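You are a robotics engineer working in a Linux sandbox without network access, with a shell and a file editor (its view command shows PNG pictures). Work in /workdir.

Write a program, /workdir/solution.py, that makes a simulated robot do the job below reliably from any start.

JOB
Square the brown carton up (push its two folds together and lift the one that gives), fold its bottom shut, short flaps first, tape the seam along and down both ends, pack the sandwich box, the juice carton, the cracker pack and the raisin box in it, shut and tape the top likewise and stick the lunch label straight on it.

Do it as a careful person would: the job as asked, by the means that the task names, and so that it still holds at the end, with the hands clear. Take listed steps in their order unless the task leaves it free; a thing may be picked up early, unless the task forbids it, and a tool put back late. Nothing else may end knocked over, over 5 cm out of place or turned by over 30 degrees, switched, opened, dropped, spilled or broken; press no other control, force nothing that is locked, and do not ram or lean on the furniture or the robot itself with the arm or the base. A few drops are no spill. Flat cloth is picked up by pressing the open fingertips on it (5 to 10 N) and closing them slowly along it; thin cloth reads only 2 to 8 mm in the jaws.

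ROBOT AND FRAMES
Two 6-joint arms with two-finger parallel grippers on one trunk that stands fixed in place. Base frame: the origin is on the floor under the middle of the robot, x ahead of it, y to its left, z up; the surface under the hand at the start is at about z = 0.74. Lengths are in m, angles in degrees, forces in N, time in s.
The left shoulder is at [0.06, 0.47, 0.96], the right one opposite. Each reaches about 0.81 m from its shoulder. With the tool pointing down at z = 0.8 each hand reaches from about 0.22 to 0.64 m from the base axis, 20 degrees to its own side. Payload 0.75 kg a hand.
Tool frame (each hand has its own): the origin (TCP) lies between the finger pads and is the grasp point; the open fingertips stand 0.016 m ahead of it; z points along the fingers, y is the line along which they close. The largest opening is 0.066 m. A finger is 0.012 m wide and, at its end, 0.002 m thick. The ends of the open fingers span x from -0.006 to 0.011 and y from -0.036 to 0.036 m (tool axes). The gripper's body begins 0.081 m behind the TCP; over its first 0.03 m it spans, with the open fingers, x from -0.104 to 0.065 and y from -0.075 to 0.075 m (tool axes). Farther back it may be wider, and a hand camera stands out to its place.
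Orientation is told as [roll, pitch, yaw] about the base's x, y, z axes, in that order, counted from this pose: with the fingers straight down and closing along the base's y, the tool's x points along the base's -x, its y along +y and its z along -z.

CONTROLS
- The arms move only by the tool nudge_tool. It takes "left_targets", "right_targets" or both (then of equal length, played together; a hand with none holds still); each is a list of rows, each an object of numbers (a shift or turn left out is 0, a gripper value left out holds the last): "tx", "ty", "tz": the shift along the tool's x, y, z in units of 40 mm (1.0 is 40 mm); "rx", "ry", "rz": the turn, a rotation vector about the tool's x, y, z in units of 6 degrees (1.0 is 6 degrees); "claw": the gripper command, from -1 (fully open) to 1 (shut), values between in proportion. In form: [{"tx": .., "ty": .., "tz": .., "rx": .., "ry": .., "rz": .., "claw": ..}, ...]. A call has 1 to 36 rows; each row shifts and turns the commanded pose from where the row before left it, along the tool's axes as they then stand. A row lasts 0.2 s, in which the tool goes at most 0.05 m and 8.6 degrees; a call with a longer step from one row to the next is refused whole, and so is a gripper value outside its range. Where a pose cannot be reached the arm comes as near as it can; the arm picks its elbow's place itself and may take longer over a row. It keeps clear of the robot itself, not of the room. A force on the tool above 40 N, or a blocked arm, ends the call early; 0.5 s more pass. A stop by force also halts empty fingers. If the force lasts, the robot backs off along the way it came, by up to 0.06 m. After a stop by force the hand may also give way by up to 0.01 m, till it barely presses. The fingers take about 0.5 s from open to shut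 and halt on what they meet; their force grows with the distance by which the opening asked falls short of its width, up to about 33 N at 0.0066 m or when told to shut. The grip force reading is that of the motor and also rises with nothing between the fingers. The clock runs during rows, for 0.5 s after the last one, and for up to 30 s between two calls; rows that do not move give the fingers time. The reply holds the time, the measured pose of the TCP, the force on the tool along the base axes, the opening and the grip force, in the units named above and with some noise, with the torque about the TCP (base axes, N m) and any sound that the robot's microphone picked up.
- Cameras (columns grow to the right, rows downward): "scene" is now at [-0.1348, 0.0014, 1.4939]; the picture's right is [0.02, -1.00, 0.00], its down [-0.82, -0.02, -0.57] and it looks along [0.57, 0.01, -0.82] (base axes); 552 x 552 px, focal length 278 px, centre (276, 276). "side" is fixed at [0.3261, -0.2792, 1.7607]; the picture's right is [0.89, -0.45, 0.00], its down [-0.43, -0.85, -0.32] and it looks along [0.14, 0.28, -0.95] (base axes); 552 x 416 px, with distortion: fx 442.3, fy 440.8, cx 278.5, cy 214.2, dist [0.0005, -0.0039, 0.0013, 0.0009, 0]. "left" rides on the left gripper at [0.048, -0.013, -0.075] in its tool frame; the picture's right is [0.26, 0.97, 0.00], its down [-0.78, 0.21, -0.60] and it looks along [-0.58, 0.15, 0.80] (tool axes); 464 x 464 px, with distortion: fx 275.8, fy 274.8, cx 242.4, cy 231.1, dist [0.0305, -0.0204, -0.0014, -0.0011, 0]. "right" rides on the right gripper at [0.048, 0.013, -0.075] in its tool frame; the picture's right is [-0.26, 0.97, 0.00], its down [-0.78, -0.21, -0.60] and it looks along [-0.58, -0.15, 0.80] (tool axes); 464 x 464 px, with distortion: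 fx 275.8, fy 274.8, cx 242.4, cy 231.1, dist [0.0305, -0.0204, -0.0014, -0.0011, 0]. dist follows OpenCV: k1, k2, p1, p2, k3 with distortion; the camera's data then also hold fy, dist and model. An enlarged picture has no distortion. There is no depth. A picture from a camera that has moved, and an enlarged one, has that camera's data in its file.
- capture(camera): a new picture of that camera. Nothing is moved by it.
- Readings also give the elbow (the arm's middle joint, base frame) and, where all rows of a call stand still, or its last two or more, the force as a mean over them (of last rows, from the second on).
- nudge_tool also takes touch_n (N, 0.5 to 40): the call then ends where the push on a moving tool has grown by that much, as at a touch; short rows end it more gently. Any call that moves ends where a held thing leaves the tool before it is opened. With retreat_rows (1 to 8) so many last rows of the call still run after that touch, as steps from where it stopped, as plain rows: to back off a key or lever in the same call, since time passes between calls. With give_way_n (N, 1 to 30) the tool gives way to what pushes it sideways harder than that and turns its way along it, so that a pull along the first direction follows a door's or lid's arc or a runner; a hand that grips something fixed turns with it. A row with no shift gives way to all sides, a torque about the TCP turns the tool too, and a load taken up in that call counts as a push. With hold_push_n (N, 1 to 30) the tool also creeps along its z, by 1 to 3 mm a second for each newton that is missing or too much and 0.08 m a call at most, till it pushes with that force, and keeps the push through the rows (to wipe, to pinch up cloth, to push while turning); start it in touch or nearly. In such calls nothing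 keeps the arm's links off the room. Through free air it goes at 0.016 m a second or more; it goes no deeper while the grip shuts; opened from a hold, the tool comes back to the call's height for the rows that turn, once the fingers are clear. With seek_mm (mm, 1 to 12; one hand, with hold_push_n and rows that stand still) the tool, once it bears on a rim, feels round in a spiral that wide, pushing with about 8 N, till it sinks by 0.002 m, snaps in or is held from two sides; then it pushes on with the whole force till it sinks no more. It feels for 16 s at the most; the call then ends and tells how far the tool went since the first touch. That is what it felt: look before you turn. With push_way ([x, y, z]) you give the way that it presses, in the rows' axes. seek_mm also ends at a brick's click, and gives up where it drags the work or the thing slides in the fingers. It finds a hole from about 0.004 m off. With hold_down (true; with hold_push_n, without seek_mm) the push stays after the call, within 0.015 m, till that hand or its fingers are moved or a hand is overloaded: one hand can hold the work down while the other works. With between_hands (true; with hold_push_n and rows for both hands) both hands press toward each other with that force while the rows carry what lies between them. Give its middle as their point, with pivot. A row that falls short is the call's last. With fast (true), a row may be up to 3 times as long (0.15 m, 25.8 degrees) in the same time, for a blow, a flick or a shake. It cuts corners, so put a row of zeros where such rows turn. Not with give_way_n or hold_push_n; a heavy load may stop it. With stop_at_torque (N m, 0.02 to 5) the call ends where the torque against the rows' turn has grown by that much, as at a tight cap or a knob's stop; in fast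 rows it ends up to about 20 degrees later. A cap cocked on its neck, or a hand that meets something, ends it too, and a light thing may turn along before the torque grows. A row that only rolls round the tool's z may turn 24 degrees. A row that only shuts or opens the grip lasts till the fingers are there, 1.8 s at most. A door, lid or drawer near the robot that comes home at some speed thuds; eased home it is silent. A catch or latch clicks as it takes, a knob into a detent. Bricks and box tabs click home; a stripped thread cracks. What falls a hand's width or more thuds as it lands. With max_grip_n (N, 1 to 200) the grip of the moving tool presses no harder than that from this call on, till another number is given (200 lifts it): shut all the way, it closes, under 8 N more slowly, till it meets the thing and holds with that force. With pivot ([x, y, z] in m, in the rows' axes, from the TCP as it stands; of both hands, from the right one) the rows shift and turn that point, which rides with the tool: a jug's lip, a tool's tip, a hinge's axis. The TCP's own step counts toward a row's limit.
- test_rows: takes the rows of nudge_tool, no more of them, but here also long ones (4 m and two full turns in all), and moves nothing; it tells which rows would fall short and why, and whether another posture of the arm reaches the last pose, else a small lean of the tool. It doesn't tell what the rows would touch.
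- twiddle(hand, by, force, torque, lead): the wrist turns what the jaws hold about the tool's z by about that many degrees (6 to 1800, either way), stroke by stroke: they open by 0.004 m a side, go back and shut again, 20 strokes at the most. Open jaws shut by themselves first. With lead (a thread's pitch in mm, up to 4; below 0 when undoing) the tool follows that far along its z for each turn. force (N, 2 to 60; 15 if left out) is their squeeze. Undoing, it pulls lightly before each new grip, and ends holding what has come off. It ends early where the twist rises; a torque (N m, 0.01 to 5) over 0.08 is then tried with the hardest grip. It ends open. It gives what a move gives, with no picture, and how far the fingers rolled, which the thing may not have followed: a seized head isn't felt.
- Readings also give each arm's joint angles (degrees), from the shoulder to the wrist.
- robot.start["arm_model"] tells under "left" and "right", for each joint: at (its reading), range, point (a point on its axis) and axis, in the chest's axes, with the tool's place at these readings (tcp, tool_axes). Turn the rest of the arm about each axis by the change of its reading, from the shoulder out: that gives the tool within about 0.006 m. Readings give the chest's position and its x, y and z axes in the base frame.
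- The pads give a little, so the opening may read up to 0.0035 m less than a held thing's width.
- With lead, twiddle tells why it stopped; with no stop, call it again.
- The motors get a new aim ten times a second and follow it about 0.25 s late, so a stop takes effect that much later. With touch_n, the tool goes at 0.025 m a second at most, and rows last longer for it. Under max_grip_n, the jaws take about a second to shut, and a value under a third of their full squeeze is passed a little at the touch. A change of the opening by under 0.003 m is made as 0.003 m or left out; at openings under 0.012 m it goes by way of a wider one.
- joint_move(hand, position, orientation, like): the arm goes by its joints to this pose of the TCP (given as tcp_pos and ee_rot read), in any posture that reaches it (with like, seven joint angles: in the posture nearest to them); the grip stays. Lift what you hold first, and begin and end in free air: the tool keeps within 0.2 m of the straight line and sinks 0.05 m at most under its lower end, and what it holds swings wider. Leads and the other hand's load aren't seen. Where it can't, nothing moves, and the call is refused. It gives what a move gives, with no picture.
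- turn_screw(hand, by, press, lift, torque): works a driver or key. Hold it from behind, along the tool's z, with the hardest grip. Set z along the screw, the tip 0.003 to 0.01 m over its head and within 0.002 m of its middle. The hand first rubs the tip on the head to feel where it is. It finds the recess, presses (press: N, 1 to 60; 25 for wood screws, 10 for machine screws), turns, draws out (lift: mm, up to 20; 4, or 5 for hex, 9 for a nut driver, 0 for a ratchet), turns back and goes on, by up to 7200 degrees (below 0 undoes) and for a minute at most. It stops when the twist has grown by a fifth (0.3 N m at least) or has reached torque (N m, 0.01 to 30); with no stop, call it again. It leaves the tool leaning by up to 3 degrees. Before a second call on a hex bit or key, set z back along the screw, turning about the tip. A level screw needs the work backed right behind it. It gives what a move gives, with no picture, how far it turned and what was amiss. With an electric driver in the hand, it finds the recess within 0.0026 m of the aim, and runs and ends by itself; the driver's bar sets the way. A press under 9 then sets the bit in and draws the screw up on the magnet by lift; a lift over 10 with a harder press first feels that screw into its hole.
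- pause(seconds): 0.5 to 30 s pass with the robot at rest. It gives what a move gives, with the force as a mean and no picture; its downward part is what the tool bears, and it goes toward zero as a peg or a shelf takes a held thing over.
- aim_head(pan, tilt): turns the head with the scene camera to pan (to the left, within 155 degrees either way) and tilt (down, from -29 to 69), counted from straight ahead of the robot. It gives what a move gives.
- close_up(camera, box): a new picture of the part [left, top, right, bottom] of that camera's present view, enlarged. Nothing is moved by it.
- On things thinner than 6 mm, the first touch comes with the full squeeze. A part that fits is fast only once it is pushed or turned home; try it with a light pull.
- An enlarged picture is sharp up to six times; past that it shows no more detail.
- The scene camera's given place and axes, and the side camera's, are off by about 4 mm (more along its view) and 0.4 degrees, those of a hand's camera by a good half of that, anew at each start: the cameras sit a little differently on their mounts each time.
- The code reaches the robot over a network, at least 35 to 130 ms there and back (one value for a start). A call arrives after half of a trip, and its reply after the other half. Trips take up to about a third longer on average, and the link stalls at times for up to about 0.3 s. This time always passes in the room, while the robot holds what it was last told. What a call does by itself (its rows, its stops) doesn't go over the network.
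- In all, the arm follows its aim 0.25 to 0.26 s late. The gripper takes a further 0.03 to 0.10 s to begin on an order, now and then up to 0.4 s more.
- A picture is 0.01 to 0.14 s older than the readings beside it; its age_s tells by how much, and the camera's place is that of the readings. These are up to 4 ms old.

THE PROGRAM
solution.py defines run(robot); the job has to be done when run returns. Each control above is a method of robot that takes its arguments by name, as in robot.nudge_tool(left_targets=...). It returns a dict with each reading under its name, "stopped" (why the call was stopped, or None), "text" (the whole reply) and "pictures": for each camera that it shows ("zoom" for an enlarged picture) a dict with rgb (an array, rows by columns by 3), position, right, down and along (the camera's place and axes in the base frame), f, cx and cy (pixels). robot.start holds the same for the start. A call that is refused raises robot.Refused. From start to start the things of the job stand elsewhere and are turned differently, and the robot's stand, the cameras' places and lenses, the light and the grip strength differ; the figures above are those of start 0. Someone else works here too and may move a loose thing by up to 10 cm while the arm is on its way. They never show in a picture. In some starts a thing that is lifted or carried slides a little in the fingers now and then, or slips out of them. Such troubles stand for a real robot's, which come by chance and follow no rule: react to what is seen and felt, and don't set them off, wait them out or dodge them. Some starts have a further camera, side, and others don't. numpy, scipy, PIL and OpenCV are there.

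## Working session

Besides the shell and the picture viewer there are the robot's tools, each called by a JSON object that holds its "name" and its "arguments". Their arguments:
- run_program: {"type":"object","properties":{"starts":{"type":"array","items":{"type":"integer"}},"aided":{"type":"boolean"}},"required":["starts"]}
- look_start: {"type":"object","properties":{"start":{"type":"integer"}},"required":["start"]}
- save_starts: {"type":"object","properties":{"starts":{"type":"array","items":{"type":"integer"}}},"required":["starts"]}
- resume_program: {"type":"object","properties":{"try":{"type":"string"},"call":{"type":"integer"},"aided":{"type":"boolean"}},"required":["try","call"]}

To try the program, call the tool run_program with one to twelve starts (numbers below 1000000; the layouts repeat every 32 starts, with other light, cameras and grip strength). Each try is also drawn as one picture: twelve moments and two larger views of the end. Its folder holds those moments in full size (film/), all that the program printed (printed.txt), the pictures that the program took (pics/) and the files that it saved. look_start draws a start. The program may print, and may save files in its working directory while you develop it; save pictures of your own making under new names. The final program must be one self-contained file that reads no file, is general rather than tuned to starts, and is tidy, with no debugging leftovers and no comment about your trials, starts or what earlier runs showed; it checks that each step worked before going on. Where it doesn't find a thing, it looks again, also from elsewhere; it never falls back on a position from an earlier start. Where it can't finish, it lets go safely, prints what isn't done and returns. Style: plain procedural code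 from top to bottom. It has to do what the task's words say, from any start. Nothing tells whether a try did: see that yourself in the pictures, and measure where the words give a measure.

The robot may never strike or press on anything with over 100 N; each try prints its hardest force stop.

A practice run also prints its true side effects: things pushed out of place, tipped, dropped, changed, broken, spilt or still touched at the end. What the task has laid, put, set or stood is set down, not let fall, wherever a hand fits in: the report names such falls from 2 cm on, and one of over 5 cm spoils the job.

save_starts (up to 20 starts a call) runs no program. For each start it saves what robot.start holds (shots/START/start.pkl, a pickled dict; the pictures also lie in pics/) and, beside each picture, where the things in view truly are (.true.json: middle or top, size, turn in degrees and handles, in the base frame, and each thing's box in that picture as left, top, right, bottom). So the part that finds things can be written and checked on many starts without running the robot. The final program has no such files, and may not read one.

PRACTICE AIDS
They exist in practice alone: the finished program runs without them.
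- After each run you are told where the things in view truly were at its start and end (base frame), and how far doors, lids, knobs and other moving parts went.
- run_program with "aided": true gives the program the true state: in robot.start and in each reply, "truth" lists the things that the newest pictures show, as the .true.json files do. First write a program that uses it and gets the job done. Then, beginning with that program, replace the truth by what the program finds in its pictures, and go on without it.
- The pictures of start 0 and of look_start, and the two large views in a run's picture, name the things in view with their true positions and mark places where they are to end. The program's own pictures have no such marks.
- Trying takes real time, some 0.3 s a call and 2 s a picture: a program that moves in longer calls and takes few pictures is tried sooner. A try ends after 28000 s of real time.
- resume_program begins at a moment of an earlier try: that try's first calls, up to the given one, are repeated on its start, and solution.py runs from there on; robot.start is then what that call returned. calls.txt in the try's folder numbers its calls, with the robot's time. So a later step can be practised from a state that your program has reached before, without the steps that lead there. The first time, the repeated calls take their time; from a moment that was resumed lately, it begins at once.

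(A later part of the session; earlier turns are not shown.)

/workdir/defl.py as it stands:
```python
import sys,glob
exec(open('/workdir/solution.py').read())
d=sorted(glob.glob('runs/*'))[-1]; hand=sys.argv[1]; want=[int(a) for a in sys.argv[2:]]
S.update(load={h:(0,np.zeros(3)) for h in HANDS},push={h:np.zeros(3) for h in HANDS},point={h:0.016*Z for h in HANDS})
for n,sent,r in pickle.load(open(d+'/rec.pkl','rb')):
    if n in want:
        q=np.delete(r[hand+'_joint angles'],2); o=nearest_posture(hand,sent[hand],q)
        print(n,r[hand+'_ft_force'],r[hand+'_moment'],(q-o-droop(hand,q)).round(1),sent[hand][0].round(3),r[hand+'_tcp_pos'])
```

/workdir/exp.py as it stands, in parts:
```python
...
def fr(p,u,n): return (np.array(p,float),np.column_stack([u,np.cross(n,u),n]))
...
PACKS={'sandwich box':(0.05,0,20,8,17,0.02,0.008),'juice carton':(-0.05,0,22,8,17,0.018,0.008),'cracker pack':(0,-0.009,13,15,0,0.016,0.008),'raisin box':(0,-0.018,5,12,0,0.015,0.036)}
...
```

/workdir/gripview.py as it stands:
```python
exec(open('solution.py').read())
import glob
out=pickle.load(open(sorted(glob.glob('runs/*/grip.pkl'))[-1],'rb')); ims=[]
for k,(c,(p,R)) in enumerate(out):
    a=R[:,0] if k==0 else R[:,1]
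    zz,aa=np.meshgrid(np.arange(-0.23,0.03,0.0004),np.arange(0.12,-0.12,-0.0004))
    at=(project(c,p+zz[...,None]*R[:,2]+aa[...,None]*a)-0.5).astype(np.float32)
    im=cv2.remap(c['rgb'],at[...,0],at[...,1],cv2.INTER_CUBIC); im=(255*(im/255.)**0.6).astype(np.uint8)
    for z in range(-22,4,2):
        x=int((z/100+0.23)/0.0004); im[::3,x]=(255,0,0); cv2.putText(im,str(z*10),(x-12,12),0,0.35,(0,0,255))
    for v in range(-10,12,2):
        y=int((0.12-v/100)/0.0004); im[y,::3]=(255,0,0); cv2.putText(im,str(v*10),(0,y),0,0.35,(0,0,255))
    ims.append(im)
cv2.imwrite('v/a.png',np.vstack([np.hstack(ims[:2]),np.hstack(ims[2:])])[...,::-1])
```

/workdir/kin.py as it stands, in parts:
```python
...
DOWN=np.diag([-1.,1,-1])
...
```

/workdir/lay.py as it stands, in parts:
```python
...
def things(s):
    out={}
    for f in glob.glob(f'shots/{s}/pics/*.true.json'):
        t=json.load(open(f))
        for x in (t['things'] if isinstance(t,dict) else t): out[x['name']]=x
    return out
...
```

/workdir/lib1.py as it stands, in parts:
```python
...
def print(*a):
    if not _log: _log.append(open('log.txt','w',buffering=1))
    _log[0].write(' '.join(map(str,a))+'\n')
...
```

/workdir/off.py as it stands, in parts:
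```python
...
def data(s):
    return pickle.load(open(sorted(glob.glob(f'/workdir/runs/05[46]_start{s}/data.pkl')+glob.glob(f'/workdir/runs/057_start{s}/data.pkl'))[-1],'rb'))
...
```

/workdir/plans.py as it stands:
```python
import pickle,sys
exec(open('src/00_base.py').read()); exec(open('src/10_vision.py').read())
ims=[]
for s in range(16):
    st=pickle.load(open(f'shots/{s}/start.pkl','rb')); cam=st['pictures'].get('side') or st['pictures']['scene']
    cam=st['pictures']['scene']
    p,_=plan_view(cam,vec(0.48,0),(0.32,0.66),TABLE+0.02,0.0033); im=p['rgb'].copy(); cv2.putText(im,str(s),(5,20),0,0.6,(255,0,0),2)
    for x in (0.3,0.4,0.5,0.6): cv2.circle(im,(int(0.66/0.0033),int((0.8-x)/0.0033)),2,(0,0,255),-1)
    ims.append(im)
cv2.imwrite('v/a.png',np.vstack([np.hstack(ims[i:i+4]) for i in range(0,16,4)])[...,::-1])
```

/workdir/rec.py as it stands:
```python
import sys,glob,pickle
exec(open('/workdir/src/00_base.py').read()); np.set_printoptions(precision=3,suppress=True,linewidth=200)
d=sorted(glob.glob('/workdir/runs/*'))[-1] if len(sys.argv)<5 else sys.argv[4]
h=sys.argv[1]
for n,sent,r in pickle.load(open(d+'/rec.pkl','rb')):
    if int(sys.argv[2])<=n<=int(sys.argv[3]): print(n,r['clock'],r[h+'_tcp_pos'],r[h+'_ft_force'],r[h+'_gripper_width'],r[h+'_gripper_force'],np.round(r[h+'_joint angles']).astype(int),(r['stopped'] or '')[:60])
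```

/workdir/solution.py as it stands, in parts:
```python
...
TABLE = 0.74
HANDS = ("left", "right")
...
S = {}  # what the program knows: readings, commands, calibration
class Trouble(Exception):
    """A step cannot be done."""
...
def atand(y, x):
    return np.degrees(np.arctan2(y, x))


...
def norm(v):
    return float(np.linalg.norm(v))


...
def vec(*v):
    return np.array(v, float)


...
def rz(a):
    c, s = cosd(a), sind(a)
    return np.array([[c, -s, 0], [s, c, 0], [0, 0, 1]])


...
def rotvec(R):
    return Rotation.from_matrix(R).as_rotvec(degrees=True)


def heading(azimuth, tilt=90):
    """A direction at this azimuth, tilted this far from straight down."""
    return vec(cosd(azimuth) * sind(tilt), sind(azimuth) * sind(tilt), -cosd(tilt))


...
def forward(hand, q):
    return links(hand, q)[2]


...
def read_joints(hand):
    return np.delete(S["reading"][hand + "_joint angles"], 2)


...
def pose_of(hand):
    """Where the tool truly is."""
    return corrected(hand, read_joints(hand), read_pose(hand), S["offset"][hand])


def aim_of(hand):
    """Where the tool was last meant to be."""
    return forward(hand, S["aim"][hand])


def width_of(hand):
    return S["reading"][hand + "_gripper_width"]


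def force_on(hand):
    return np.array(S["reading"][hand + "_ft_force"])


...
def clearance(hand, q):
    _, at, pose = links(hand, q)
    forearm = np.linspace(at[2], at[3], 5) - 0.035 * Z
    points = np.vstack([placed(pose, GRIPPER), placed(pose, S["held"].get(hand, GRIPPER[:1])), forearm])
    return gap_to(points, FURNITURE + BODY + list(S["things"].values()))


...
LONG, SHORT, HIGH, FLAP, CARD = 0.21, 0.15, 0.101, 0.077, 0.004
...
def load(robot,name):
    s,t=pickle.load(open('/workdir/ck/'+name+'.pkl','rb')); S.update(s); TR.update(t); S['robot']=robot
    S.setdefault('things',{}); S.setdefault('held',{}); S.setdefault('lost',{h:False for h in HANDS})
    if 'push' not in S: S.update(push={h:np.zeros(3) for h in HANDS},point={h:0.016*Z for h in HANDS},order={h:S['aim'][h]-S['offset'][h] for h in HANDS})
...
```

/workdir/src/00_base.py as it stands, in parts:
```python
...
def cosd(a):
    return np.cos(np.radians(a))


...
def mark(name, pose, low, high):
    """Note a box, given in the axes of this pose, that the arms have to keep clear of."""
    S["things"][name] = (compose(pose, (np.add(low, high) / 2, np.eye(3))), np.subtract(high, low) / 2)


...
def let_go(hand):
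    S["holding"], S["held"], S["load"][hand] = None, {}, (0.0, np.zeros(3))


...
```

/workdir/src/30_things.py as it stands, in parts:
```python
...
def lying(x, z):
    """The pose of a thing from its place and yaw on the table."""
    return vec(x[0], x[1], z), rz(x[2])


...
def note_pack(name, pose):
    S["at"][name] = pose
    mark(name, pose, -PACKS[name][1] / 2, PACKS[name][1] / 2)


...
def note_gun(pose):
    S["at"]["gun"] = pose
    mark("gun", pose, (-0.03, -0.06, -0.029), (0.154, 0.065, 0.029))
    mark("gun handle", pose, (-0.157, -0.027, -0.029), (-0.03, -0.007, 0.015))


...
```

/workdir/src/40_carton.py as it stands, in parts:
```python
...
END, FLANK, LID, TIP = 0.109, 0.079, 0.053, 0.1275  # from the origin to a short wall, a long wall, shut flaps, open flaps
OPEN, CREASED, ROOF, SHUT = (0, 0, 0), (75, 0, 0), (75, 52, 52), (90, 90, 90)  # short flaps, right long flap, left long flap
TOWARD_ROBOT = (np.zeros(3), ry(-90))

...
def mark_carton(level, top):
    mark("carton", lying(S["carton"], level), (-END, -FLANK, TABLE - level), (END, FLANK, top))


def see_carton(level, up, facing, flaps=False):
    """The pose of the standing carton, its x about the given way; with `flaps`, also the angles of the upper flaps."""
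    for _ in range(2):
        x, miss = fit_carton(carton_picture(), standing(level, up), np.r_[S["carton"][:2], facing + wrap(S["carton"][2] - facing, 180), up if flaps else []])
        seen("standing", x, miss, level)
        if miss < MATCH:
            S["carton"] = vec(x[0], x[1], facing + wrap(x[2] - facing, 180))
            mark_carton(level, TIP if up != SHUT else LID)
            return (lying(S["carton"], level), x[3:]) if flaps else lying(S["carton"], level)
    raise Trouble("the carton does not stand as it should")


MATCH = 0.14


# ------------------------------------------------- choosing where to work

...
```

```bash
cd /workdir && cat dev.py exp_head.py dry.py mk.sh lg.sh zz.sh off.py lay.py mont.py
```

```text
# ---- development helpers
import pickle, json, time, traceback, warnings
warnings.filterwarnings('ignore')
np.set_printoptions(precision=4, suppress=True, linewidth=200)
_log=[]; TR={}
def note(*a):
    if not _log: _log.append(open('log.txt','w',buffering=1))
    _log[0].write(f"[{S.get('n',0)}] "+' '.join(map(str,a))+'\n')
_call=call
def call(name,**k):
    S['n']=S.get('n',0)+1
    r=_call(name,**k); _truth(r)
    if r.get('stopped'): note('STOP',r['stopped'][:130] if 'as much as was asked' not in r['stopped'] else 'touch')
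    for line in r.get('text','').split('\n'):
        if 'out of reach' in line or 'sound' in line or 'heard' in line or 'microphone' in line: note(line[:150])
    if name in('nudge_tool','pause','joint_move'): S.setdefault('rec',[]).append((S['n'],dict(S['sent']),{k:v for k,v in r.items() if k not in('text','pictures','truth')}))
    return r
def _truth(r):
    t=r.get('truth')
    if t:
        for x in (t['things'] if isinstance(t,dict) else t): TR[x['name'].replace('brown carton ','')]=dict(x,n=S.get('n',0))
def st(*hs):
    for h in hs or HANDS:
        p,R=pose_of(h); a=aim_of(h)
        note(f" {h[0]} p{p.round(3)} d{((p-a[0])*1000).round(1)} a{norm(rotvec(R.T@a[1])):.1f} F{force_on(h)} w{width_of(h)} q{np.round(read_joints(h)).astype(int)}")
def tr(tag=''):
    c=TR.get('brown carton',{}); n=max(x['n'] for x in TR.values())
    s=' '.join(f"{''.join(w[0] for w in k.split())}={t['now']:.0f}" for k,t in sorted(TR.items()) if 'now' in t and t['n']>=n-1 and abs(t['now'])>0.9 and k not in('back wall',))
    note(f"{tag} c{c.get('centre')} y{c.get('yaw')} t{c.get('tilt')} {s}")
def look(P,half=0.25,tag='',full=True):
    if full: call('capture',camera='scene')
    c=head_picture(np.array(P,float),half)
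    if TR: tr(tag)
    return c
def save(name,**x):
    S.update(x); pickle.dump(({k:v for k,v in S.items() if k not in('robot','rec')},TR),open('/workdir/ck/'+name+'.pkl','wb')); note('CK',name)
def load(robot,name):
    s,t=pickle.load(open('/workdir/ck/'+name+'.pkl','rb')); S.update(s); TR.update(t); S['robot']=robot
    S.setdefault('things',{}); S.setdefault('held',{}); S.setdefault('lost',{h:False for h in HANDS})
    if 'push' not in S: S.update(push={h:np.zeros(3) for h in HANDS},point={h:0.016*Z for h in HANDS},order={h:S['aim'][h]-S['offset'][h] for h in HANDS})
def run(robot):
    try: main(robot)
    except Exception: note(traceback.format_exc()[-900:])
    pickle.dump(S.get('rec'),open('rec.pkl','wb'))
def peek_pose(hand,target,az,tilt,dist):
    way=heading(az,tilt); R=axes(way,x=-Z+0.01*way)@axes(vec(-0.5,-0.15*SIDE[hand],0.85),x=X).T
    return (target-dist*way-R@LENS,R)
al=44
HELD=(vec(0.046,-0.017,0.029),np.column_stack([vec(cosd(al),0,sind(al)),-Y,vec(sind(al),0,-cosd(al))]))
ROLLER=vec(0.141,-0.047,0)
def gun_tool(centre,d,n,p):
    h=d*cosd(p)+n*sind(p); y=n*cosd(p)-d*sind(p); R=np.column_stack([-h,y,np.cross(-h,y)])
    return compose((centre-R@ROLLER,R),inverse(HELD))
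def zoom(hand,P,r):
    c=raw_hand_picture(hand); cc=hand_camera(c,S['offset'][hand],S['mount'][hand]); half=int(np.clip(r*c['f']/norm(P-cc['position']),30,230))
    u,v=np.clip(project(cc,P),half,464-half).astype(int).tolist(); call('close_up',camera=hand,box=[u-half,v-half,u+half,v+half])
def audit(hand,poses,like=UPRIGHT,tag=''):
    qs=[]
    for p in poses:
        like=nearest_posture(hand,p,like); qs.append(like)
    qs=np.array(qs); note(tag,hand,'q0',qs[0].round(),'q1',qs[-1].round(),'minq5 %.0f'%np.abs(qs[:,4]).min(),'minq3 %.0f'%qs[:,2].min(),'jump %.0f'%(np.abs(np.diff(qs,axis=0)).max() if len(qs)>1 else 0))
def frame():
    c=TR['brown carton']; u=heading(c['yaw']); return vec(c['centre'][0],c['centre'][1],TABLE),u,np.cross(Z,u)

def clamp_pose(hand,c,u,half,rho,beta=9):
    s=-SIDE[hand]; r=turn(-u*rho)@Z; z=s*u*cosd(beta)-r*sind(beta)
    return tip_at(c-s*u*half,axes(z,x=-r))
def ready(way):
    for h in HANDS:
        q,sc=ease(h,way[h]); audit(h,way[h],q,round(sc)); travel(h,q)
def roll(c0,u0,c1,u1,half,r0,r1,grasp,top):
    def P(h,t,gap=0,z=None):
        c=c0+(c1-c0)*t; u=unit(u0+(u1-u0)*t); r=r0+(r1-r0)*t
        if z is not None: c[2]=z
        return clamp_pose(h,c+turn(-u*(r-r0))@grasp,u,half+gap,r)
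    way={h:[P(h,t,0,top) for t in np.linspace(0,1,10)] for h in HANDS}
    ready({h:[shifted(P(h,0,0.025),0.12*Z),P(h,0,0.02)]+way[h] for h in HANDS})
    move(*[P(h,0,0.015) for h in HANDS],grip={h:0.066 for h in HANDS})
    move(*[P(h,0) for h in HANDS],speed=0.04); move(*[P(h,0) for h in HANDS],push={'left':10*u0,'right':-10*u0},least=3); look(c0,0.26,'clamped',False)
    move(*[way[h] for h in HANDS],speed=0.08,push={'left':10*u1,'right':-10*u1}); st(); look(c0,0.26,'rolled',False)
    move(*[P(h,1) for h in HANDS],speed=0.05); look(c0,0.26,'down',False)
    move(*[P(h,1,0.02) for h in HANDS],push={h:0*Z for h in HANDS},speed=0.06)
    move(*[shifted(P(h,1,0.04),0.15*Z) for h in HANDS])



def ready1(h,way,**k):
    q,sc=ease(h,way); audit(h,way,q,round(sc)); travel(h,q,**k)
def box():
    a,b=TR['brown carton'],TR['back wall']; u=heading(a['yaw']); w=np.cross(Z,u); c=(vec(*a['centre'])+b['centre'])/2; c[2]=TABLE+0.177; return c,u,w
def edge_pose(c,w,a,up,back=0.014):
    t=np.interp(a,(30,70,88),(91,76,66)); R=axes(-w*sind(t)-Z*cosd(t),x=up*Z)
    p=c+0.075*w+0.076*(Z*cosd(a)-w*sind(a))+0.004*(w*cosd(a)+Z*sind(a))
    return p-R@vec(-up*(0.006+0.257*back),0,0.016-back),R
def ruler(c,u,a,b,z=0.0):
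    w=np.cross(Z,u); R=axes(-w*sind(73)-Z*cosd(73),x=Z)
    return c+a*u+b*w+(0.003+z)*Z-R@vec(-0.006,0,0.016),R
def held_now():
    g=TR['red tape gun']; p,R=pose_of('right'); t=g['tilt']; Rg=rz(g['yaw'])@ry(t)
    return compose(inverse((p,R)),(vec(*g['centre']),Rg))
def fr(p,u,n): return (np.array(p,float),np.column_stack([u,np.cross(n,u),n]))
def carton_way(a,b,lift,reach=(-0.0545,0.1275),count=9):
    corners=slab(vec(-0.109,-0.079,reach[0]),0.218*X,0.158*Y,(reach[1]-reach[0])*Z); out=[]
    for t in np.linspace(0,1,count):
        p,R=blend(a,b,t); out.append((vec(p[0],p[1],TABLE-(corners@R[2]).min()+lift*sind(180*t)**0.5 if 0<t<1 else TABLE-(corners@R[2]).min()),R))
    return out
def upright():
    a,b=TR['brown carton'],TR['back wall']; u=heading(wrap(a['yaw']-80,180)+80); c=(vec(*a['centre'])+b['centre'])/2; c[2]=TABLE; return fr(c,u,Z)
PACKS={'sandwich box':(0.05,0,20,8,17,0.02,0.008),'juice carton':(-0.05,0,22,8,17,0.018,0.008),'cracker pack':(0,-0.009,13,15,0,0.016,0.008),'raisin box':(0,-0.018,5,12,0,0.015,0.036)}
def pack(name,C):
    u0,w0,lp,tilt,sg,end,base=PACKS[name]; t=TR[name]; l,b,h=t['size']
    grasp=tip_at(vec(0,end-l/2,h/2-0.014),axes(-Z*cosd(lp)-Y*sind(lp),x=Y))
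    opts=[]
    for k in (90,-90):
        g=compose((vec(*t['centre']),rz(t['yaw']+k)),grasp); q,sc=ease('left',[shifted(g,0.06*Z),g]); opts.append((sc+(min(q[2],70) if q is not None else 0),k,g))
    sc,k,g=max(opts,key=lambda o:o[0])
    ready1('left',[shifted(g,0.06*Z),g],grip=min(b+0.02,0.066)); st('left'); overlay('left',t); go('left',g,speed=0.07); st('left'); wd=jaws('left',0,4); step('left',0.03*Z,speed=0.05); step('left',0.2*Z); look(g[0]+0.1*Z,0.2,name,False); t=TR[name]; note(wd,width_of('left'),t['centre'],t['tilt'],force_on('left'))
    def held(u,s,z,ti=tilt):
        Rp=ry(-np.sign(u0)*s)@rx(-ti); low=((CORNERS-0.5)*(b,l,h)@Rp[2]).min()
        return compose(C,compose((vec(u,w0,base-low+z),Rp),grasp))
    way=[held(u0/2,sg/2,0.198-base),held(u0/2,sg/2,0.1),held(u0*0.9,sg,0.04),held(u0,sg,0.012),held(u0,sg,0.0)]
    ready1('left',way); go('left',way[1:3],speed=0.08); look(C[0]+0.1*Z,0.2,'in',False); go('left',way[3:],speed=0.04); st('left'); look(C[0]+0.1*Z,0.2,'down',False); t=TR[name]; note(compose(inverse(C),(vec(*t['centre']),DOWN))[0],t['tilt'])
    jaws('left',b+0.008,3); go('left',[shifted(way[3],0.01*Z),way[2],way[1],shifted(way[1],0.06*Z)],speed=0.08)
    park('left'); look(C[0]+0.1*Z,0.2,'out'); t=TR[name]; note(compose(inverse(C),(vec(*t['centre']),DOWN))[0],t['tilt'],t['yaw'])
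def put(F,reach=(-0.0545,0.1275)): S['things']['carton']=(compose(F,(sum(reach)/2*Z,np.eye(3))),vec(0.109,0.079,(reach[1]-reach[0])/2))
def overlay(hand,t):
    c=hand_picture(hand); im=c['rgb'].copy()
    for p in project(c,placed((vec(*t['centre']),rz(t['yaw'])),(CORNERS-0.5)*t['size'])): cv2.circle(im,tuple(int(v) for v in p),2,(0,255,0),-1)
    cv2.imwrite('ov_%03d.png'%S['n'],im[...,::-1])
def carton_now(tag='',psi=-60):
    look(vec(0.36,-0.03,0.84),0.22,tag); a=TR['brown carton']; i=TR['inside']; u=heading(wrap(i['yaw']-psi,180)+psi)
    return fr((i['top'][0],i['top'][1],a['centre'][2]),u,Z)
def watch(tag):
    look(vec(0.36,-0.05,0.84),0.2,tag,False); note('  F',force_on('left'),force_on('right'),width_of('right'))
def carton_now(tag='',psi=-60):
    look(vec(0.36,-0.03,0.84),0.22,tag); a=TR['brown carton']; u=heading(wrap(a['yaw']-psi,180)+psi); w=np.cross(Z,u)
    return fr(min([vec(*a['centre'])+s*0.077*w for s in(1,-1)],key=lambda p:norm(p[:2]-(0.36,-0.03))),u,Z)
import os,sys
exec(open('/workdir/solution.py').read())
os.chdir('/tmp')
save=lambda name,**x: S.update(x)
class Fake:
    class Refused(Exception): pass
    def __getattr__(s,name):
        def f(**k):
            r=dict(S['reading']); r.update(stopped=None,text='',truth=None)
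            for h in HANDS:
                q=S['aim'][h]-S['offset'][h]; p,R=forward(h,q)
                r[h+'_joint angles']=np.insert(q,2,0); r[h+'_tcp_pos']=p; r[h+'_ee_rot']=Rotation.from_matrix(R@DOWN).as_euler('xyz',degrees=True)
            v=dict(S['view']); r['pictures']={c:v for c in('scene','zoom','left','right')}
            return r
        return f
_load=load
def load(robot,name):
    _load(robot,name); TR.setdefault('red tape gun',dict(centre=[0.33,-0.36,0.769],yaw=-88,n=0))
run(Fake())
t=open('/tmp/log.txt').read()
print(t[t.find('Traceback'):] if 'Traceback' in t or 'File "' in t else 'dry ok')
if len(sys.argv)>1: print(t)
#!/bin/bash
cd /workdir; cat src/[0-8]*.py dev.py ${1:-exp.py} > solution.py; python3 dry.py 2>&1 | tail -${2:-8} | cut -c1-200
d=$(ls -d /workdir/runs/* | tail -1); cut -c1-${1:-220} $d/log.txt
#!/bin/bash
# zz.sh cols size sel : montage of the newest run's non-start pictures; sel = sed range on the list
d=$(ls -d runs/* | tail -1); rm -f v/a.png
fs=$(ls $d/pics/*.png | grep -v -e 000_ | grep -E "${4:-zoom|left|right}" | sed -n "${3:-1,\$}p")
python3 mont.py v/a.png ${1:-3} ${2:-450} $fs
import pickle,sys,glob,time,warnings
warnings.filterwarnings('ignore')
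for f in sorted(glob.glob('/workdir/src/[0-8]*.py')): exec(open(f).read())
np.set_printoptions(precision=4,suppress=True,linewidth=200)
def note(*a): print(*a)
def data(s):
    return pickle.load(open(sorted(glob.glob(f'/workdir/runs/05[46]_start{s}/data.pkl')+glob.glob(f'/workdir/runs/057_start{s}/data.pkl'))[-1],'rb'))
def calibrated(D,tag):
    p=dict(D[tag][0]); head,offset,mount=D['cal']
    return hand_camera(p,offset[p['hand']],mount[p['hand']]) if 'hand' in p else remounted(p,head)
def sheet(ims,cols,size=400,out='/workdir/v/a.png'):
    ims=[cv2.resize(np.ascontiguousarray(i if i.ndim==3 else np.dstack([i]*3)).astype(np.uint8),(size,size),interpolation=cv2.INTER_AREA) for i in ims]; ims+=[ims[0]*0]*(-len(ims)%cols)
    cv2.imwrite(out,np.vstack([np.hstack(ims[i:i+cols]) for i in range(0,len(ims),cols)])[...,::-1])
def drawn(cam,solids,col=(0,255,0),im=None):
    im=cam['rgb'].copy() if im is None else im
    for p in outline(cam,np.array(solids),3)[1]: cv2.circle(im,(int(p[0]),int(p[1])),1,col,-1)
    return im
import json,glob,numpy as np,cv2
def things(s):
    out={}
    for f in glob.glob(f'shots/{s}/pics/*.true.json'):
        t=json.load(open(f))
        for x in (t['things'] if isinstance(t,dict) else t): out[x['name']]=x
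    return out
if __name__=='__main__':
    W,H=400,200; im=np.full((H*4,W*4,3),255,np.uint8); sc=330
    for s in range(16):
        T=things(s); ox,oy=(s%4)*W,(s//4)*H
        def px(p): return (int(ox+W/2-p[1]*sc),int(oy+H-(p[0]-0.15)*sc))
        def rect(c,a,b,yaw,col):
            u=np.array([np.cos(np.radians(yaw)),np.sin(np.radians(yaw))]); w=np.array([-u[1],u[0]])
            cv2.polylines(im,[np.array([px(np.array(c[:2])+i*a/2*u+j*b/2*w) for i,j in((1,1),(1,-1),(-1,-1),(-1,1))])],True,col,1)
        for n,x in T.items():
            if 'size' in x and 'centre' in x and 'yaw' in x:
                if n=='brown carton':
                    u=np.array([np.cos(np.radians(x['yaw'])),np.sin(np.radians(x['yaw']))]); rect(np.array(x['centre'][:2])+0.075*u,0.36,0.255,x['yaw'],(0,100,200))
                else: rect(x['centre'],x['size'][0],x['size'][1],x['yaw'],(0,0,255) if 'gun' in n else (0,150,0) if 'label' in n else (120,120,120))
        for xx in(0.3,0.4,0.5,0.6): cv2.line(im,px((xx,0.01)),px((xx,-0.01)),(0,0,0))
        for yy in(-0.2,-0.1,0,0.1,0.2): cv2.line(im,px((0.16,yy)),px((0.18,yy)),(0,0,0))
        cv2.putText(im,str(s),(ox+5,oy+20),0,0.6,(0,0,0)); cv2.rectangle(im,(ox,oy),(ox+W,oy+H),(200,200,200))
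    cv2.imwrite('v/lay.png',im)
    print(sorted(set(n for s in range(16) for n in things(s) if 'brown' not in n)))
import sys
from PIL import Image, ImageDraw
# usage: mont.py out cols size files...
out, cols, size = sys.argv[1], int(sys.argv[2]), int(sys.argv[3])
fs = sys.argv[4:]
ims=[]
for f in fs:
    m=Image.open(f).convert('RGB'); s=size/max(m.size)
    m=m.resize((int(m.size[0]*s),int(m.size[1]*s)),Image.LANCZOS)
    d=ImageDraw.Draw(m); t='/'.join(f.split('/')[-3:]).replace('/pics','').replace('.png','')
    d.rectangle((0,0,6*len(t)+4,11),fill=(0,0,0)); d.text((2,0),t,fill=(255,255,0))
    ims.append(m)
h=max(m.size[1] for m in ims)
rows=(len(ims)+cols-1)//cols
W=Image.new('RGB',(cols*size,rows*h))
for i,m in enumerate(ims): W.paste(m,((i%cols)*size,(i//cols)*h))
W.save(out)
```

```bash
cd /workdir && python3 -c "
from lay import *
T=things(13)
for k,v in T.items(): print(k,{a:b for a,b in v.items() if a not in('name','box')})
" | cut -c1-260; ls runs | tail -5; ls runs/053*; cat runs/053*/printed.txt | head -30
```

```text
brown carton {'centre': [0.434, 0.088, 0.742], 'size': [0.21, 0.101, 0.004], 'yaw': -79.0, 'tilt': 0, 'foot_top_z': [0.74, 0.743]}
sandwich box {'centre': [0.519, 0.501, 0.764], 'size': [0.125, 0.052, 0.04], 'yaw': 3.0, 'tilt': 0, 'foot_top_z': [0.744, 0.784]}
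brown carton inside {'top': [0.391, 0.079, 0.818], 'size': [0.198, 0.138], 'yaw': -79.0}
juice carton {'centre': [0.524, 0.423, 0.763], 'size': [0.118, 0.047, 0.038], 'yaw': 3.0, 'tilt': 0, 'foot_top_z': [0.744, 0.782]}
cracker pack {'centre': [0.527, 0.35, 0.758], 'size': [0.1, 0.045, 0.028], 'yaw': 3.0, 'tilt': 0, 'foot_top_z': [0.744, 0.772]}
raisin box {'centre': [0.531, 0.28, 0.755], 'size': [0.062, 0.042, 0.022], 'yaw': 3.0, 'tilt': 0, 'foot_top_z': [0.744, 0.766]}
lunch label {'centre': [0.506, -0.289, 0.815], 'size': [0.076, 0.114, 0.0], 'yaw': -84.0, 'tilt': 0, 'foot_top_z': [0.814, 0.816]}
brown carton back bottom flap {'centre': [0.375, -0.076, 0.751], 'handles': [[0.352, -0.115, 0.751]], 'moves': 'turns', 'axis': [0.18, -0.98, 0.0], 'pivot': [0.412, -0.069, 0.751], 'now': 0.0, 'shut_open': [90.0, 0.0]}
brown carton back wall {'centre': [0.462, -0.06, 0.751], 'moves': 'turns', 'axis': [-0.98, -0.18, 0.0], 'pivot': [0.481, -0.163, 0.749], 'now': 178.0, 'shut_open': [90.0, 0.0]}
brown carton front bottom flap {'centre': [0.347, 0.071, 0.742], 'handles': [[0.312, 0.099, 0.742]], 'moves': 'turns', 'axis': [-0.18, 0.98, 0.0], 'pivot': [0.385, 0.078, 0.742], 'now': 0.0, 'shut_open': [90.0, 0.0]}
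brown carton left bottom flap {'centre': [0.345, 0.102, 0.748], 'handles': [[0.32, 0.073, 0.749]], 'moves': 'turns', 'axis': [0.18, -0.98, 0.03], 'pivot': [0.383, 0.109, 0.748], 'now': 0.0, 'shut_open': [90.0, 0.0]}
brown carton left wall {'centre': [0.429, 0.117, 0.748], 'moves': 'turns', 'axis': [-0.98, -0.18, 0.0], 'pivot': [0.443, 0.043, 0.749], 'now': 2.0, 'shut_open': [90.0, 0.0]}
brown carton back top flap {'centre': [0.549, -0.043, 0.751], 'handles': [[0.579, -0.038, 0.751]], 'moves': 'turns', 'axis': [-0.18, 0.98, 0.0], 'pivot': [0.512, -0.05, 0.751], 'now': 0.0, 'shut_open': [90.0, 0.0]}
brown carton front top flap {'centre': [0.522, 0.104, 0.742], 'handles': [[0.551, 0.109, 0.742]], 'moves': 'turns', 'axis': [0.18, -0.98, 0.0], 'pivot': [0.484, 0.097, 0.742], 'now': 0.0, 'shut_open': [90.0, 0.0]}
brown carton left top flap {'centre': [0.512, 0.133, 0.748], 'handles': [[0.542, 0.138, 0.748]], 'moves': 'turns', 'axis': [-0.18, 0.98, -0.03], 'pivot': [0.475, 0.126, 0.748], 'now': 0.0, 'shut_open': [90.0, 0.0]}
lunch tray {'centre': [0.525, 0.393, 0.745], 'size': [0.17, 0.3, 0.01], 'yaw': 3.0, 'tilt': 0, 'foot_top_z': [0.74, 0.75]}
056_start5
056_start6
056_start7
056_start8
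056_start9
calls.txt
film
film.png
log.txt
pics
printed.txt
rec.pkl
solution.py
```

```bash
cd /workdir && mkdir -p old && mv cal*.py cal1.pkl ck_a.pkl defl.py exp_*.py give*.py gripview.py lib*.py vis0.py plans.py rec.py kin.py old/ && cp dev.py exp.py dry.py old/ && cat > dev.py <<'EOF'


# ---- development helpers
import pickle, json, time, traceback, warnings, os
warnings.filterwarnings('ignore')
np.set_printoptions(precision=3, suppress=True, linewidth=200)
_log=[]; TR={}; RESUME=None; UNTIL=None; WATCH=True
def note(*a):
    if not _log: _log.append(open('log.txt','w',buffering=1))
    _log[0].write(f"[{S.get('n',0)}] "+' '.join(f'{v:.3f}' if isinstance(v,(float,np.floating)) else str(v) for v in a)+'\n')
_call=call
def call(name,**k):
    S['n']=S.get('n',0)+1
    r=_call(name,**k); _truth(r)
    if r.get('stopped'): note('STOP',r['stopped'][:130])
    for line in r.get('text','').split('\n'):
        if 'out of reach' in line or 'sound' in line or 'heard' in line or 'microphone' in line: note(line[:150])
    if name in('nudge_tool','pause','joint_move'): S.setdefault('rec',[]).append((S['n'],dict(S['sent']),dict(S['aim']),{k:v for k,v in r.items() if k not in('text','pictures','truth')}))
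    for c,p in (r.get('pictures') or {}).items():
        if name in('close_up','capture'): S.setdefault('pics',{})[S['n']]=(dict({k:v for k,v in p.items() if k!='rgb'},cam=c),r.get('truth'),{h:read_joints(h) for h in HANDS})
    return r
def _truth(r):
    t=r.get('truth')
    if t:
        for x in (t['things'] if isinstance(t,dict) else t): TR[x['name'].replace('brown carton ','')]=dict(x,n=S.get('n',0))
def st(*hs):
    for h in hs or HANDS:
        p,R=pose_of(h); a=aim_of(h)
        note(f" {h[0]} p{p.round(3)} d{((p-a[0])*1000).round(1)} a{norm(rotvec(R.T@a[1])):.1f} F{force_on(h)} w{width_of(h)} q{np.round(read_joints(h)).astype(int)}")
def tr():
    if 'brown carton' not in TR: return ''
    c=TR['brown carton']; n=max(x['n'] for x in TR.values())
    s=' '.join(f"{''.join(w[0] for w in k.split())}={t['now']:.0f}" for k,t in sorted(TR.items()) if 'now' in t and t['n']>=n and abs(t['now'])>0.9 and k not in('back wall',))
    m=(vec(*c['centre'])+TR['back wall']['centre'])/2 if 'back wall' in TR else vec(*c['centre'])
    return f"| m{m} y{c.get('yaw')} t{c.get('tilt')} {s}"
def watch(tag):
    if WATCH:
        head_picture(vec(*S['carton'][:2],0.84),0.22); note(' ',tag,tr(),'F',force_on('left').round(),force_on('right').round())
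def seen(tag,x,miss,level=None):
    note('seen',tag,x,miss,tr())
def seen_gun(pose):
    g=TR.get('red tape gun')
    if g: note('  gun err',((pose[0]-g['centre'])*1000).round(),'tilt',g['tilt'],round(90-np.degrees(np.arccos(abs(pose[1][2,0])))))
def tape_pictures(carton):
    head_picture(carton[0]+LID*Z,0.14)
_see_to=see_to
def see_to(f,*a):
    k=S['job']=S.get('job',-1)+1
    if UNTIL is not None and k>=UNTIL: raise Trouble('until')
    pickle.dump(({n:v for n,v in S.items() if n not in('robot','rec','pics')},TR),open(f'ck{k}.pkl','wb'))
    note(f"== {k} {f.__name__} {' '.join(v for v in a if isinstance(v,str))} t={S['reading'].get('clock',0):.0f} cpu={time.process_time():.0f}")
    _see_to(f,*a)
_begin=begin
def begin(robot):
    _begin(robot)
    if RESUME:
        s,t=pickle.load(open(f'/workdir/runs/{RESUME[0]}/ck{RESUME[1]}.pkl','rb')); S.update(s); TR.update(t); S['job']-=1
        del JOB[:RESUME[1]]
_run=run
def run(robot):
    try: _run(robot)
    except Exception: note(traceback.format_exc()[-900:])
    note(f"== end t={S['reading'].get('clock',0):.0f} cpu={time.process_time():.0f}")
    pickle.dump((S.get('rec'),S.get('pics'),(S['head'],S['offset'],S['mount'])),open('rec.pkl','wb'))
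EOF
cat > mk.sh <<'EOF'
#!/bin/bash
# mk.sh 'python settings' : dev build
cd /workdir; cat src/[0-8]*.py dev.py > solution.py; echo "$1" >> solution.py; python3 -m py_compile solution.py && echo built
EOF
cat > dry.py <<'EOF'
# offline run of the planner on the true layouts, with the seeing mocked
import sys,glob,time,warnings,traceback
warnings.filterwarnings('ignore')
for f in sorted(glob.glob('/workdir/src/[0-8]*.py')): exec(compile(open(f).read(),f,'exec'))
import lay,pickle
np.set_printoptions(precision=3,suppress=True,linewidth=200)
EDGE={10:0.35,6:0.296}
OUT=[]
def note(*a):
    if a[0]=='place': OUT.append(f"{a[1]} {a[2]}")
    if a[0]=='grasps': OUT.append(str([round(o[0],1) for o in a[1]]))
watch=seen=seen_gun=tape_pictures=st=lambda *a:None
class Fake:
    class Refused(Exception): pass
    def __getattr__(s,name):
        def f(**k):
            r=dict(S['reading']); r.update(stopped=None,text='')
            rows=max(len(k.get('left_targets',[])),len(k.get('right_targets',[]))); r['clock']+=rows*0.2+0.6+k.get('seconds',0)
            for h in HANDS:
                q=S['aim'][h]-S['offset'][h]; p,R=forward(h,q)
                r[h+'_joint angles']=np.insert(q,2,0); r[h+'_tcp_pos']=p; r[h+'_ee_rot']=Rotation.from_matrix(R@DOWN).as_euler('xyz',degrees=True)
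            return r
        return f
head_picture=hand_picture=lambda *a:None
standing=lambda level,up:(level,up)
NOW={}
def fit_carton(cam,shape,start):
    x=np.array(start,float); k=NOW['k']
    if shape is as_tube: x[3]=2 if k==1 and not NOW.get('sq') else 90; return x,0
    if shape is on_end: return x,(0 if k==8 else 1)
    if len(x)==6: x[3:]=0
    return x,(1 if k in(2,8) else 0)
find_flat_carton=lambda:(S['carton'][:3],None)
settle=lambda cam,parts,pose,*a:pose
gun_parts=label_parts=colour=pack_mask=lambda *a:np.zeros(1)
share=lambda *a:1; share_inside=lambda *a:0; under=lambda *a:(0,1)
look_for_gun=look_for_feeder=lambda:None
seek=lambda name,*a:S['at'][name]
find_label=lambda *a:None
best_of=lambda *a:(vec(44,0,0),1)
def jaws(hand,opening,rows=3,**o): return 0.02 if o.get('max_grip_n')==15 else 0.04 if hand=='left' else 0.003
_route=route
def route(hand,a,b):
    r=_route(hand,a,b); g=min(clearance(hand,q) for q in r); lim=min(0.012,clearance(hand,a)-0.005,clearance(hand,b)-0.005)
    if g<lim or g<0: OUT.append(f"<{hand} gap {g:.3f} ends {clearance(hand,a):.3f} {clearance(hand,b):.3f}>")
    return r
def truth(s):
    T=lay.things(s)
    for f in glob.glob(f'/workdir/runs/05[46]_start{34 if s==2 else s}/data.pkl'):
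        t=pickle.load(open(f,'rb'))['label'][1]; t=t if isinstance(t,dict) and 'things' not in t else {x['name']:x for x in t}
        for n,x in t.items(): T.setdefault(n,x)
    return T
for s in map(int,sys.argv[1:]):
    T=truth(s); f=Fake(); f.start=pickle.load(open(f'/workdir/shots/{s}/start.pkl','rb')); S.clear(); NOW.clear(); begin(f); t0=time.time()
    c=T['brown carton']; S['carton']=np.r_[c['centre'][:2]+0.075*heading(c['yaw'])[:2],c['yaw'],2]; S['edge']=EDGE.get(s,0.24)
    mark("back", (vec(max(0.6, S["edge"] + 0.38), 0, TABLE), np.eye(3)), (0, -0.2, 0), (0.3, 0.25, 0.27))
    for n in PACKS: note_pack(n,(vec(*T[n]['centre']),rz(T[n]['yaw'])))
    a, b = S["at"]["sandwich box"][0], S["at"]["raisin box"][0]
    mark("tray", lying([*(a + b)[:2] / 2, atand(*(a - b)[1::-1])], TABLE), (-0.148, -0.085, 0), (0.152, 0.085, 0.01))
    g=T.get('red tape gun',dict(centre=[0.33,-0.36,0.769],yaw=-88)); note_gun((vec(*g['centre']),rz(g['yaw'])))
    l=T['lunch label']; S['at']['label']=(vec(*l['centre']),rz(l['yaw']+90)); mark("feeder", S["at"]["label"], (-0.057, -0.06, -0.075), (0.086, 0.06, 0.001))
    print('--- layout',s,S['carton'][:3])
    for k,(name,f,*a) in enumerate(JOB):
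        if k==0: continue
        NOW['k']=k
        try:
            f(*a)
            while k==1 and S['carton'][3]<50: OUT.append('again'); f(*a)
        except Trouble as e: OUT.append(f'TROUBLE {e} '+'<'.join(fr.name for fr in traceback.extract_tb(e.__traceback__)[::-1][:4])); let_go('left'); let_go('right')
        if OUT: print(k,' ; '.join(OUT)); OUT.clear()
    print('clock',round(S['reading']['clock']),'cpu',round(time.time()-t0))
EOF
python3 dry.py 13
```

```text
--- layout 13 [  0.448   0.014 -79.   ]
1 [0.14] 21.45 ; [  0.395   0.02  -90.      0.12 ] 0.0 ; [0. 0.] 0.0 ; again ; [0.12] 0.0 ; [  0.395   0.02  -90.      0.12 ] 0.0
2 [  0.35  -0.01 -96.  ] 0.0
4 [  0.355  -0.065 -25.   ] 16.48
6 <left gap -0.008 ends 0.112 -0.008>
7 [  0.425   0.    -10.   ] 6.69
8 [   0.32    0.03 -102.  ] 0.0
9 [np.float64(0.4), np.float64(92.4)]
10 [np.float64(0.3), np.float64(2.6)]
11 [np.float64(1.5), np.float64(4.8)]
12 [np.float64(3.3), np.float64(31.6)]
14 [  0.35  -0.05 -26.5 ] 3.38
16 <left gap -0.008 ends 0.112 -0.008>
17 <right gap -0.002 ends 0.149 -0.002>
clock 716 cpu 12
```

```bash
cd /workdir && sed -i 's/OUT.append(str(\[round(o\[0\],1) for o in a\[1\]\]))/OUT.append(str(round(float(min(a[1])[0]),1)))/' dry.py && python3 - <<'EOF'
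import re
s=open('/workdir/src/40_carton.py').read()
s=s.replace('''            mark_carton(level, TIP if up != SHUT else LID)
''','''            mark_carton(level, LID + FLAP * cosd(np.clip(min(x[3:] if flaps else up), 0, 90)))
''').replace('''

MATCH = 0.14
''','').replace('''TOWARD_ROBOT =''','''MATCH = 0.14  # the most that a shape may differ from the card seen
TOWARD_ROBOT =''')
open('/workdir/src/40_carton.py','w').write(s)
s=open('/workdir/dry.py').read()
s=s.replace("if len(x)==6: x[3:]=0","if len(x)==6: x[3:]=(75,52,52) if k in(6,16) else 0")
open('/workdir/dry.py','w').write(s)
EOF
(python3 dry.py 0 1 2 3 4 5 6 7 > /tmp/a.txt 2>&1 &  python3 dry.py 8 9 10 11 12 14 15 > /tmp/b.txt 2>&1; wait); cat /tmp/a.txt /tmp/b.txt | sed 's/  */ /g' | tr '\n' '|' | sed 's/|---/\n/g'
```

```text
--- layout 0 [ 0.434 -0.154 -106. ]|1 [0.05] 73.93 ; [ 0.38 0. -84. 0.12] 25.29 ; [0.037 0. ] 17.23 ; again ; [0.12] 25.29 ; [ 0.38 0. -84. 0.12] 25.29|2 [ 0.345 -0.02 -84. ] 0.0|4 [ 0.355 -0.065 -25. ] 16.48|7 [ 0.425 -0.01 -10. ] 6.69|8 [ 0.325 0.005 -117. ] 2.41|9 2.7|10 0.5|11 1.7|12 3.5|14 [ 0.35 -0.05 -26.5 ] 3.38|17 <right gap -0.002 ends 0.149 -0.002>|clock 724 cpu 13
 layout 1 [ 0.419 0.016 -73. ]|1 [0.14] 34.8 ; [ 0.345 0.03 -90. 0.12 ] 0.39 ; [0.015 0.026] 0.0 ; again ; [0.12] 0.39 ; [ 0.345 0.03 -90. 0.12 ] 0.39|2 [ 0.365 -0.01 -90. ] 3.9|4 [ 0.355 -0.05 -25. ] 18.6|7 [ 0.425 0. -10. ] 6.69|8 [ 0.32 0.03 -102. ] 0.0|9 0.7|10 0.7|11 2.1|12 5.0|14 [ 0.355 -0.045 -26.5 ] 3.38|17 <right gap -0.002 ends 0.149 -0.002>|clock 725 cpu 12
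 layout 2 [ 0.301 -0.058 -100. ]|1 [0.02] 225.57 ; [ 0.34 0.045 -94.5 0.12 ] 21.67 ; [ 0.086 -0.03 ] 4.85 ; again ; [0.12] 21.67 ; [ 0.34 0.045 -94.5 0.12 ] 21.67|2 [ 0.36 0. -87. ] 0.0|4 [ 0.355 -0.065 -25. ] 16.48|7 [ 0.425 0. -10. ] 6.69|8 [ 0.32 0.03 -102. ] 0.0|9 1.3|10 1.2|11 2.3|12 9.3|14 [ 0.35 -0.05 -26.5 ] 3.38|17 <right gap -0.002 ends 0.149 -0.002>|clock 733 cpu 12
 layout 3 [ 0.398 0.064 -83. ]|1 [0.14] 34.21 ; [ 0.4 0.06 -102. 0.14] 2.07 ; [0.007 0.004] 0.0 ; again ; [0.14] 2.07 ; [ 0.4 0.06 -102. 0.14] 2.07|2 [ 0.36 -0.005 -90. ] 3.9|4 [ 0.33 -0.045 -26.5 ] 36.72|7 [ 0.425 0. -10. ] 19.45|8 [ 0.32 0.03 -102. ] 0.0|9 0.6|10 0.8|11 3.5|12 4.0|14 [ 0.335 -0.02 -26.5 ] 9.82|17 <right gap -0.002 ends 0.134 -0.002>|clock 731 cpu 11
 layout 4 [ 0.457 0.013 -88. ]|1 [0.14] 36.06 ; [ 0.4 0.04 -96. 0.135] 0.6 ; [0.015 0.06 ] 0.01 ; again ; [0.135] 0.6 ; [ 0.4 0.04 -96. 0.135] 0.6|2 [ 0.365 -0.01 -90. ] 3.9|4 [ 0.355 -0.05 -25. ] 18.24|7 [ 0.425 0. -10. ] 6.69|8 [ 0.32 0.03 -102. ] 0.0|9 1.2|10 1.2|11 2.3|12 4.1|14 [ 0.355 -0.045 -26.5 ] 3.38|17 <right gap -0.002 ends 0.149 -0.002>|clock 728 cpu 11
 layout 5 [ 0.299 -0.122 -115. ]|1 [-0.025] 868.87 ; [ 0.365 -0.045 -90. 0.085] 5.8 ; [0.112 0.011] 4.8 ; again ; [0.085] 5.8 ; [ 0.365 -0.045 -90. 0.085] 5.8|2 [ 0.365 -0.01 -90. ] 0.0|4 [ 0.355 -0.065 -25. ] 16.48|7 [ 0.425 0. -10. ] 6.69|8 [ 0.315 0.02 -94.5 ] 1.67|9 1.3|10 1.2|11 2.3|12 9.3|14 [ 0.35 -0.05 -26.5 ] 3.38|17 <right gap -0.002 ends 0.149 -0.002>|clock 736 cpu 14
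 layout 6 [ 0.442 -0.128 -111. ]|1 [0.025] 46.63 ; [ 0.365 -0.045 -85.5 0.04 ] 1.72 ; [-0.052 -0.022] 1.07 ; again ; [0.14] 3.18 ; [ 0.365 -0.045 -85.5 0.04 ] 1.72|2 [ 0.381 -0.015 -90. ] 0.0|4 [ 0.381 -0.04 -29.5 ] 32.27|7 [ 0.43 -0.01 -10. ] 3.29|8 [ 0.361 0.02 -111. ] 8.38|9 68.3 ; <left gap -0.004 ends 0.112 -0.004> ; TROUBLE the left hand cannot reach [0.613 0.126 0.875] nearest_posture<move<go<step|10 3.3|11 1.5|12 3.3|14 [ 0.386 -0.035 -26.5 ] 8.81|17 <right gap -0.002 ends 0.032 -0.002>|clock 713 cpu 12
 layout 7 [ 0.423 -0.091 -67. ]|1 [0.14] 28.29 ; [ 0.38 -0.005 -84. 0.105] 25.24 ; [ 0.007 -0.06 ] 4.03 ; again ; [0.105] 25.24 ; [ 0.38 -0.005 -84. 0.105] 25.24|2 [ 0.365 -0.01 -90. ] 0.0|4 [ 0.355 -0.065 -25. ] 16.48|7 [ 0.425 0. -10. ] 6.69|8 [ 0.315 0.02 -108. ] 0.61|9 0.5|10 0.3|11 1.5|12 3.6|14 [ 0.35 -0.05 -26.5 ] 3.38|17 <right gap -0.002 ends 0.149 -0.002>|clock 719 cpu 11
 layout 8 [ 0.438 -0.045 -108. ]|1 [0.13] 7.26 ; [ 0.395 -0.005 -87. 0.12 ] 5.28 ; [0. 0.] 0.0 ; again ; [0.12] 5.28 ; [ 0.395 -0.005 -87. 0.12 ] 5.28|2 [ 0.365 -0.01 -90. ] 0.0|4 [ 0.355 -0.065 -25. ] 16.48|7 [ 0.425 0. -10. ] 6.69|8 [ 0.32 0.03 -102. ] 0.0|9 8.9 ; <left gap -0.005 ends 0.112 -0.005> ; <left gap -0.002 ends -0.005 0.016>|10 1.2|11 2.3|12 4.1|14 [ 0.35 -0.05 -26.5 ] 3.38|17 <right gap -0.002 ends 0.149 -0.002>|clock 728 cpu 13
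 layout 9 [ 0.412 -0.095 -103. ]|1 [0.095] 40.35 ; [ 0.35 -0.02 -96. 0.12] 0.3 ; [-0.019 0.037] 1.82 ; again ; [0.12] 0.3 ; [ 0.35 -0.02 -96. 0.12] 0.3|2 [ 0.365 -0.01 -90. ] 0.0|4 [ 0.355 -0.065 -25. ] 16.48|7 [ 0.425 0. -10. ] 6.69|8 [ 0.32 0.03 -102. ] 0.0|9 0.5|10 0.4|11 1.5|12 3.3|14 [ 0.35 -0.05 -26.5 ] 3.38|17 <right gap -0.002 ends 0.149 -0.002>|clock 716 cpu 12
 layout 10 [ 0.52 -0.127 -73. ]|1 [0.085] 43.47 ; [ 0.425 0. -90. 0.12 ] 16.0 ; [ 0.068 -0.037] 5.97 ; again ; [0.12] 16.0 ; [ 0.425 0. -90. 0.12 ] 16.0|2 [ 0.425 -0.04 -82.5 ] 0.0|4 [ 0.425 -0.045 -28. ] 138.03|6 <right gap 0.001 ends 0.082 0.019>|7 [ 0.485 0.01 -8.5 ] 0.0|8 [ 0.405 0.025 -121.5 ] 49.33|9 0.5|10 0.3|11 1.5|12 8.7|14 [ 0.43 -0.035 -25. ] 77.84|16 <right gap 0.011 ends 0.082 0.019>|17 <right gap -0.002 ends 0.032 -0.002>|clock 726 cpu 11
 layout 11 [ 0.293 -0.047 -114. ]|1 [0.12] 1055.05 ; [ 0.33 -0.035 -90. 0.095] 5.9 ; [0.139 0.007] 3.97 ; again ; [0.095] 5.9 ; [ 0.33 -0.035 -90. 0.095] 5.9|2 [ 0.345 0.005 -88.5 ] 0.0|4 [ 0.355 -0.065 -25. ] 16.48|6 <right gap -0.005 ends -0.010 0.082> ; <right gap -0.010 ends 0.075 -0.010>|7 [ 0.425 0. -10. ] 6.69|8 [ 0.32 0.03 -102. ] 0.0|9 1.3|10 1.2|11 2.3|12 9.3|14 [ 0.35 -0.05 -26.5 ] 3.38|16 <right gap -0.005 ends -0.010 0.082> ; <right gap -0.011 ends 0.061 -0.010>|17 <right gap -0.002 ends 0.149 -0.002>|clock 733 cpu 11
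 layout 12 [ 0.433 0.017 -92. ]|1 [0.14] 52.92 ; [ 0.39 0.06 -99. 0.14] 6.81 ; [0.011 0.015] 6.07 ; again ; [0.14] 6.81 ; [ 0.39 0.06 -99. 0.14] 6.81|2 [ 0.325 0.035 -66. ] 0.7|4 [ 0.36 -0.04 -28. ] 20.45|7 [ 0.425 0. -10. ] 8.09|8 [ 0.32 0.03 -102. ] 0.0|9 0.8|10 0.8|11 1.9|12 3.7|14 [ 0.365 -0.04 -26.5 ] 3.43|17 <right gap -0.002 ends 0.150 -0.002>|clock 719 cpu 11
 layout 14 [ 0.358 -0.109 -112. ]|1 [0.025] 53.16 ; [ 0.385 0.025 -94.5 0.13 ] 37.59 ; [ 0.022 -0.03 ] 11.92 ; again ; [0.13] 37.59 ; [ 0.385 0.025 -94.5 0.13 ] 37.59|2 [ 0.36 -0.01 -90. ] 0.0|4 [ 0.355 -0.065 -25. ] 16.48|7 [ 0.425 0. -10. ] 6.69|8 [ 0.315 0.005 -111. ] 4.3|9 0.5|10 0.4|11 1.6|12 3.7|14 [ 0.35 -0.05 -26.5 ] 3.38|17 <right gap -0.002 ends 0.032 -0.002>|clock 728 cpu 13
 layout 15 [ 0.492 -0.013 -95. ]|1 [0.14] 41.13 ; [ 0.36 0.005 -84. 0.125] 0.64 ; [-0.007 0. ] 0.0 ; again ; [0.125] 0.64 ; [ 0.36 0.005 -84. 0.125] 0.64|2 [ 0.365 -0.01 -90. ] 0.14|4 [ 0.355 -0.065 -25. ] 16.48|7 [ 0.425 0. -10. ] 6.69|8 [ 0.32 0.03 -102. ] 0.0|9 39.4 ; <left gap -0.018 ends 0.112 -0.018> ; <left gap -0.012 ends -0.011 0.016>|10 1.2|11 2.3|12 4.1|14 [ 0.35 -0.05 -26.5 ] 3.38|17 <right gap -0.002 ends 0.149 -0.002>|clock 729 cpu 12|
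```

```bash
cd /workdir && ./mk.sh ""
```

```text
built
```

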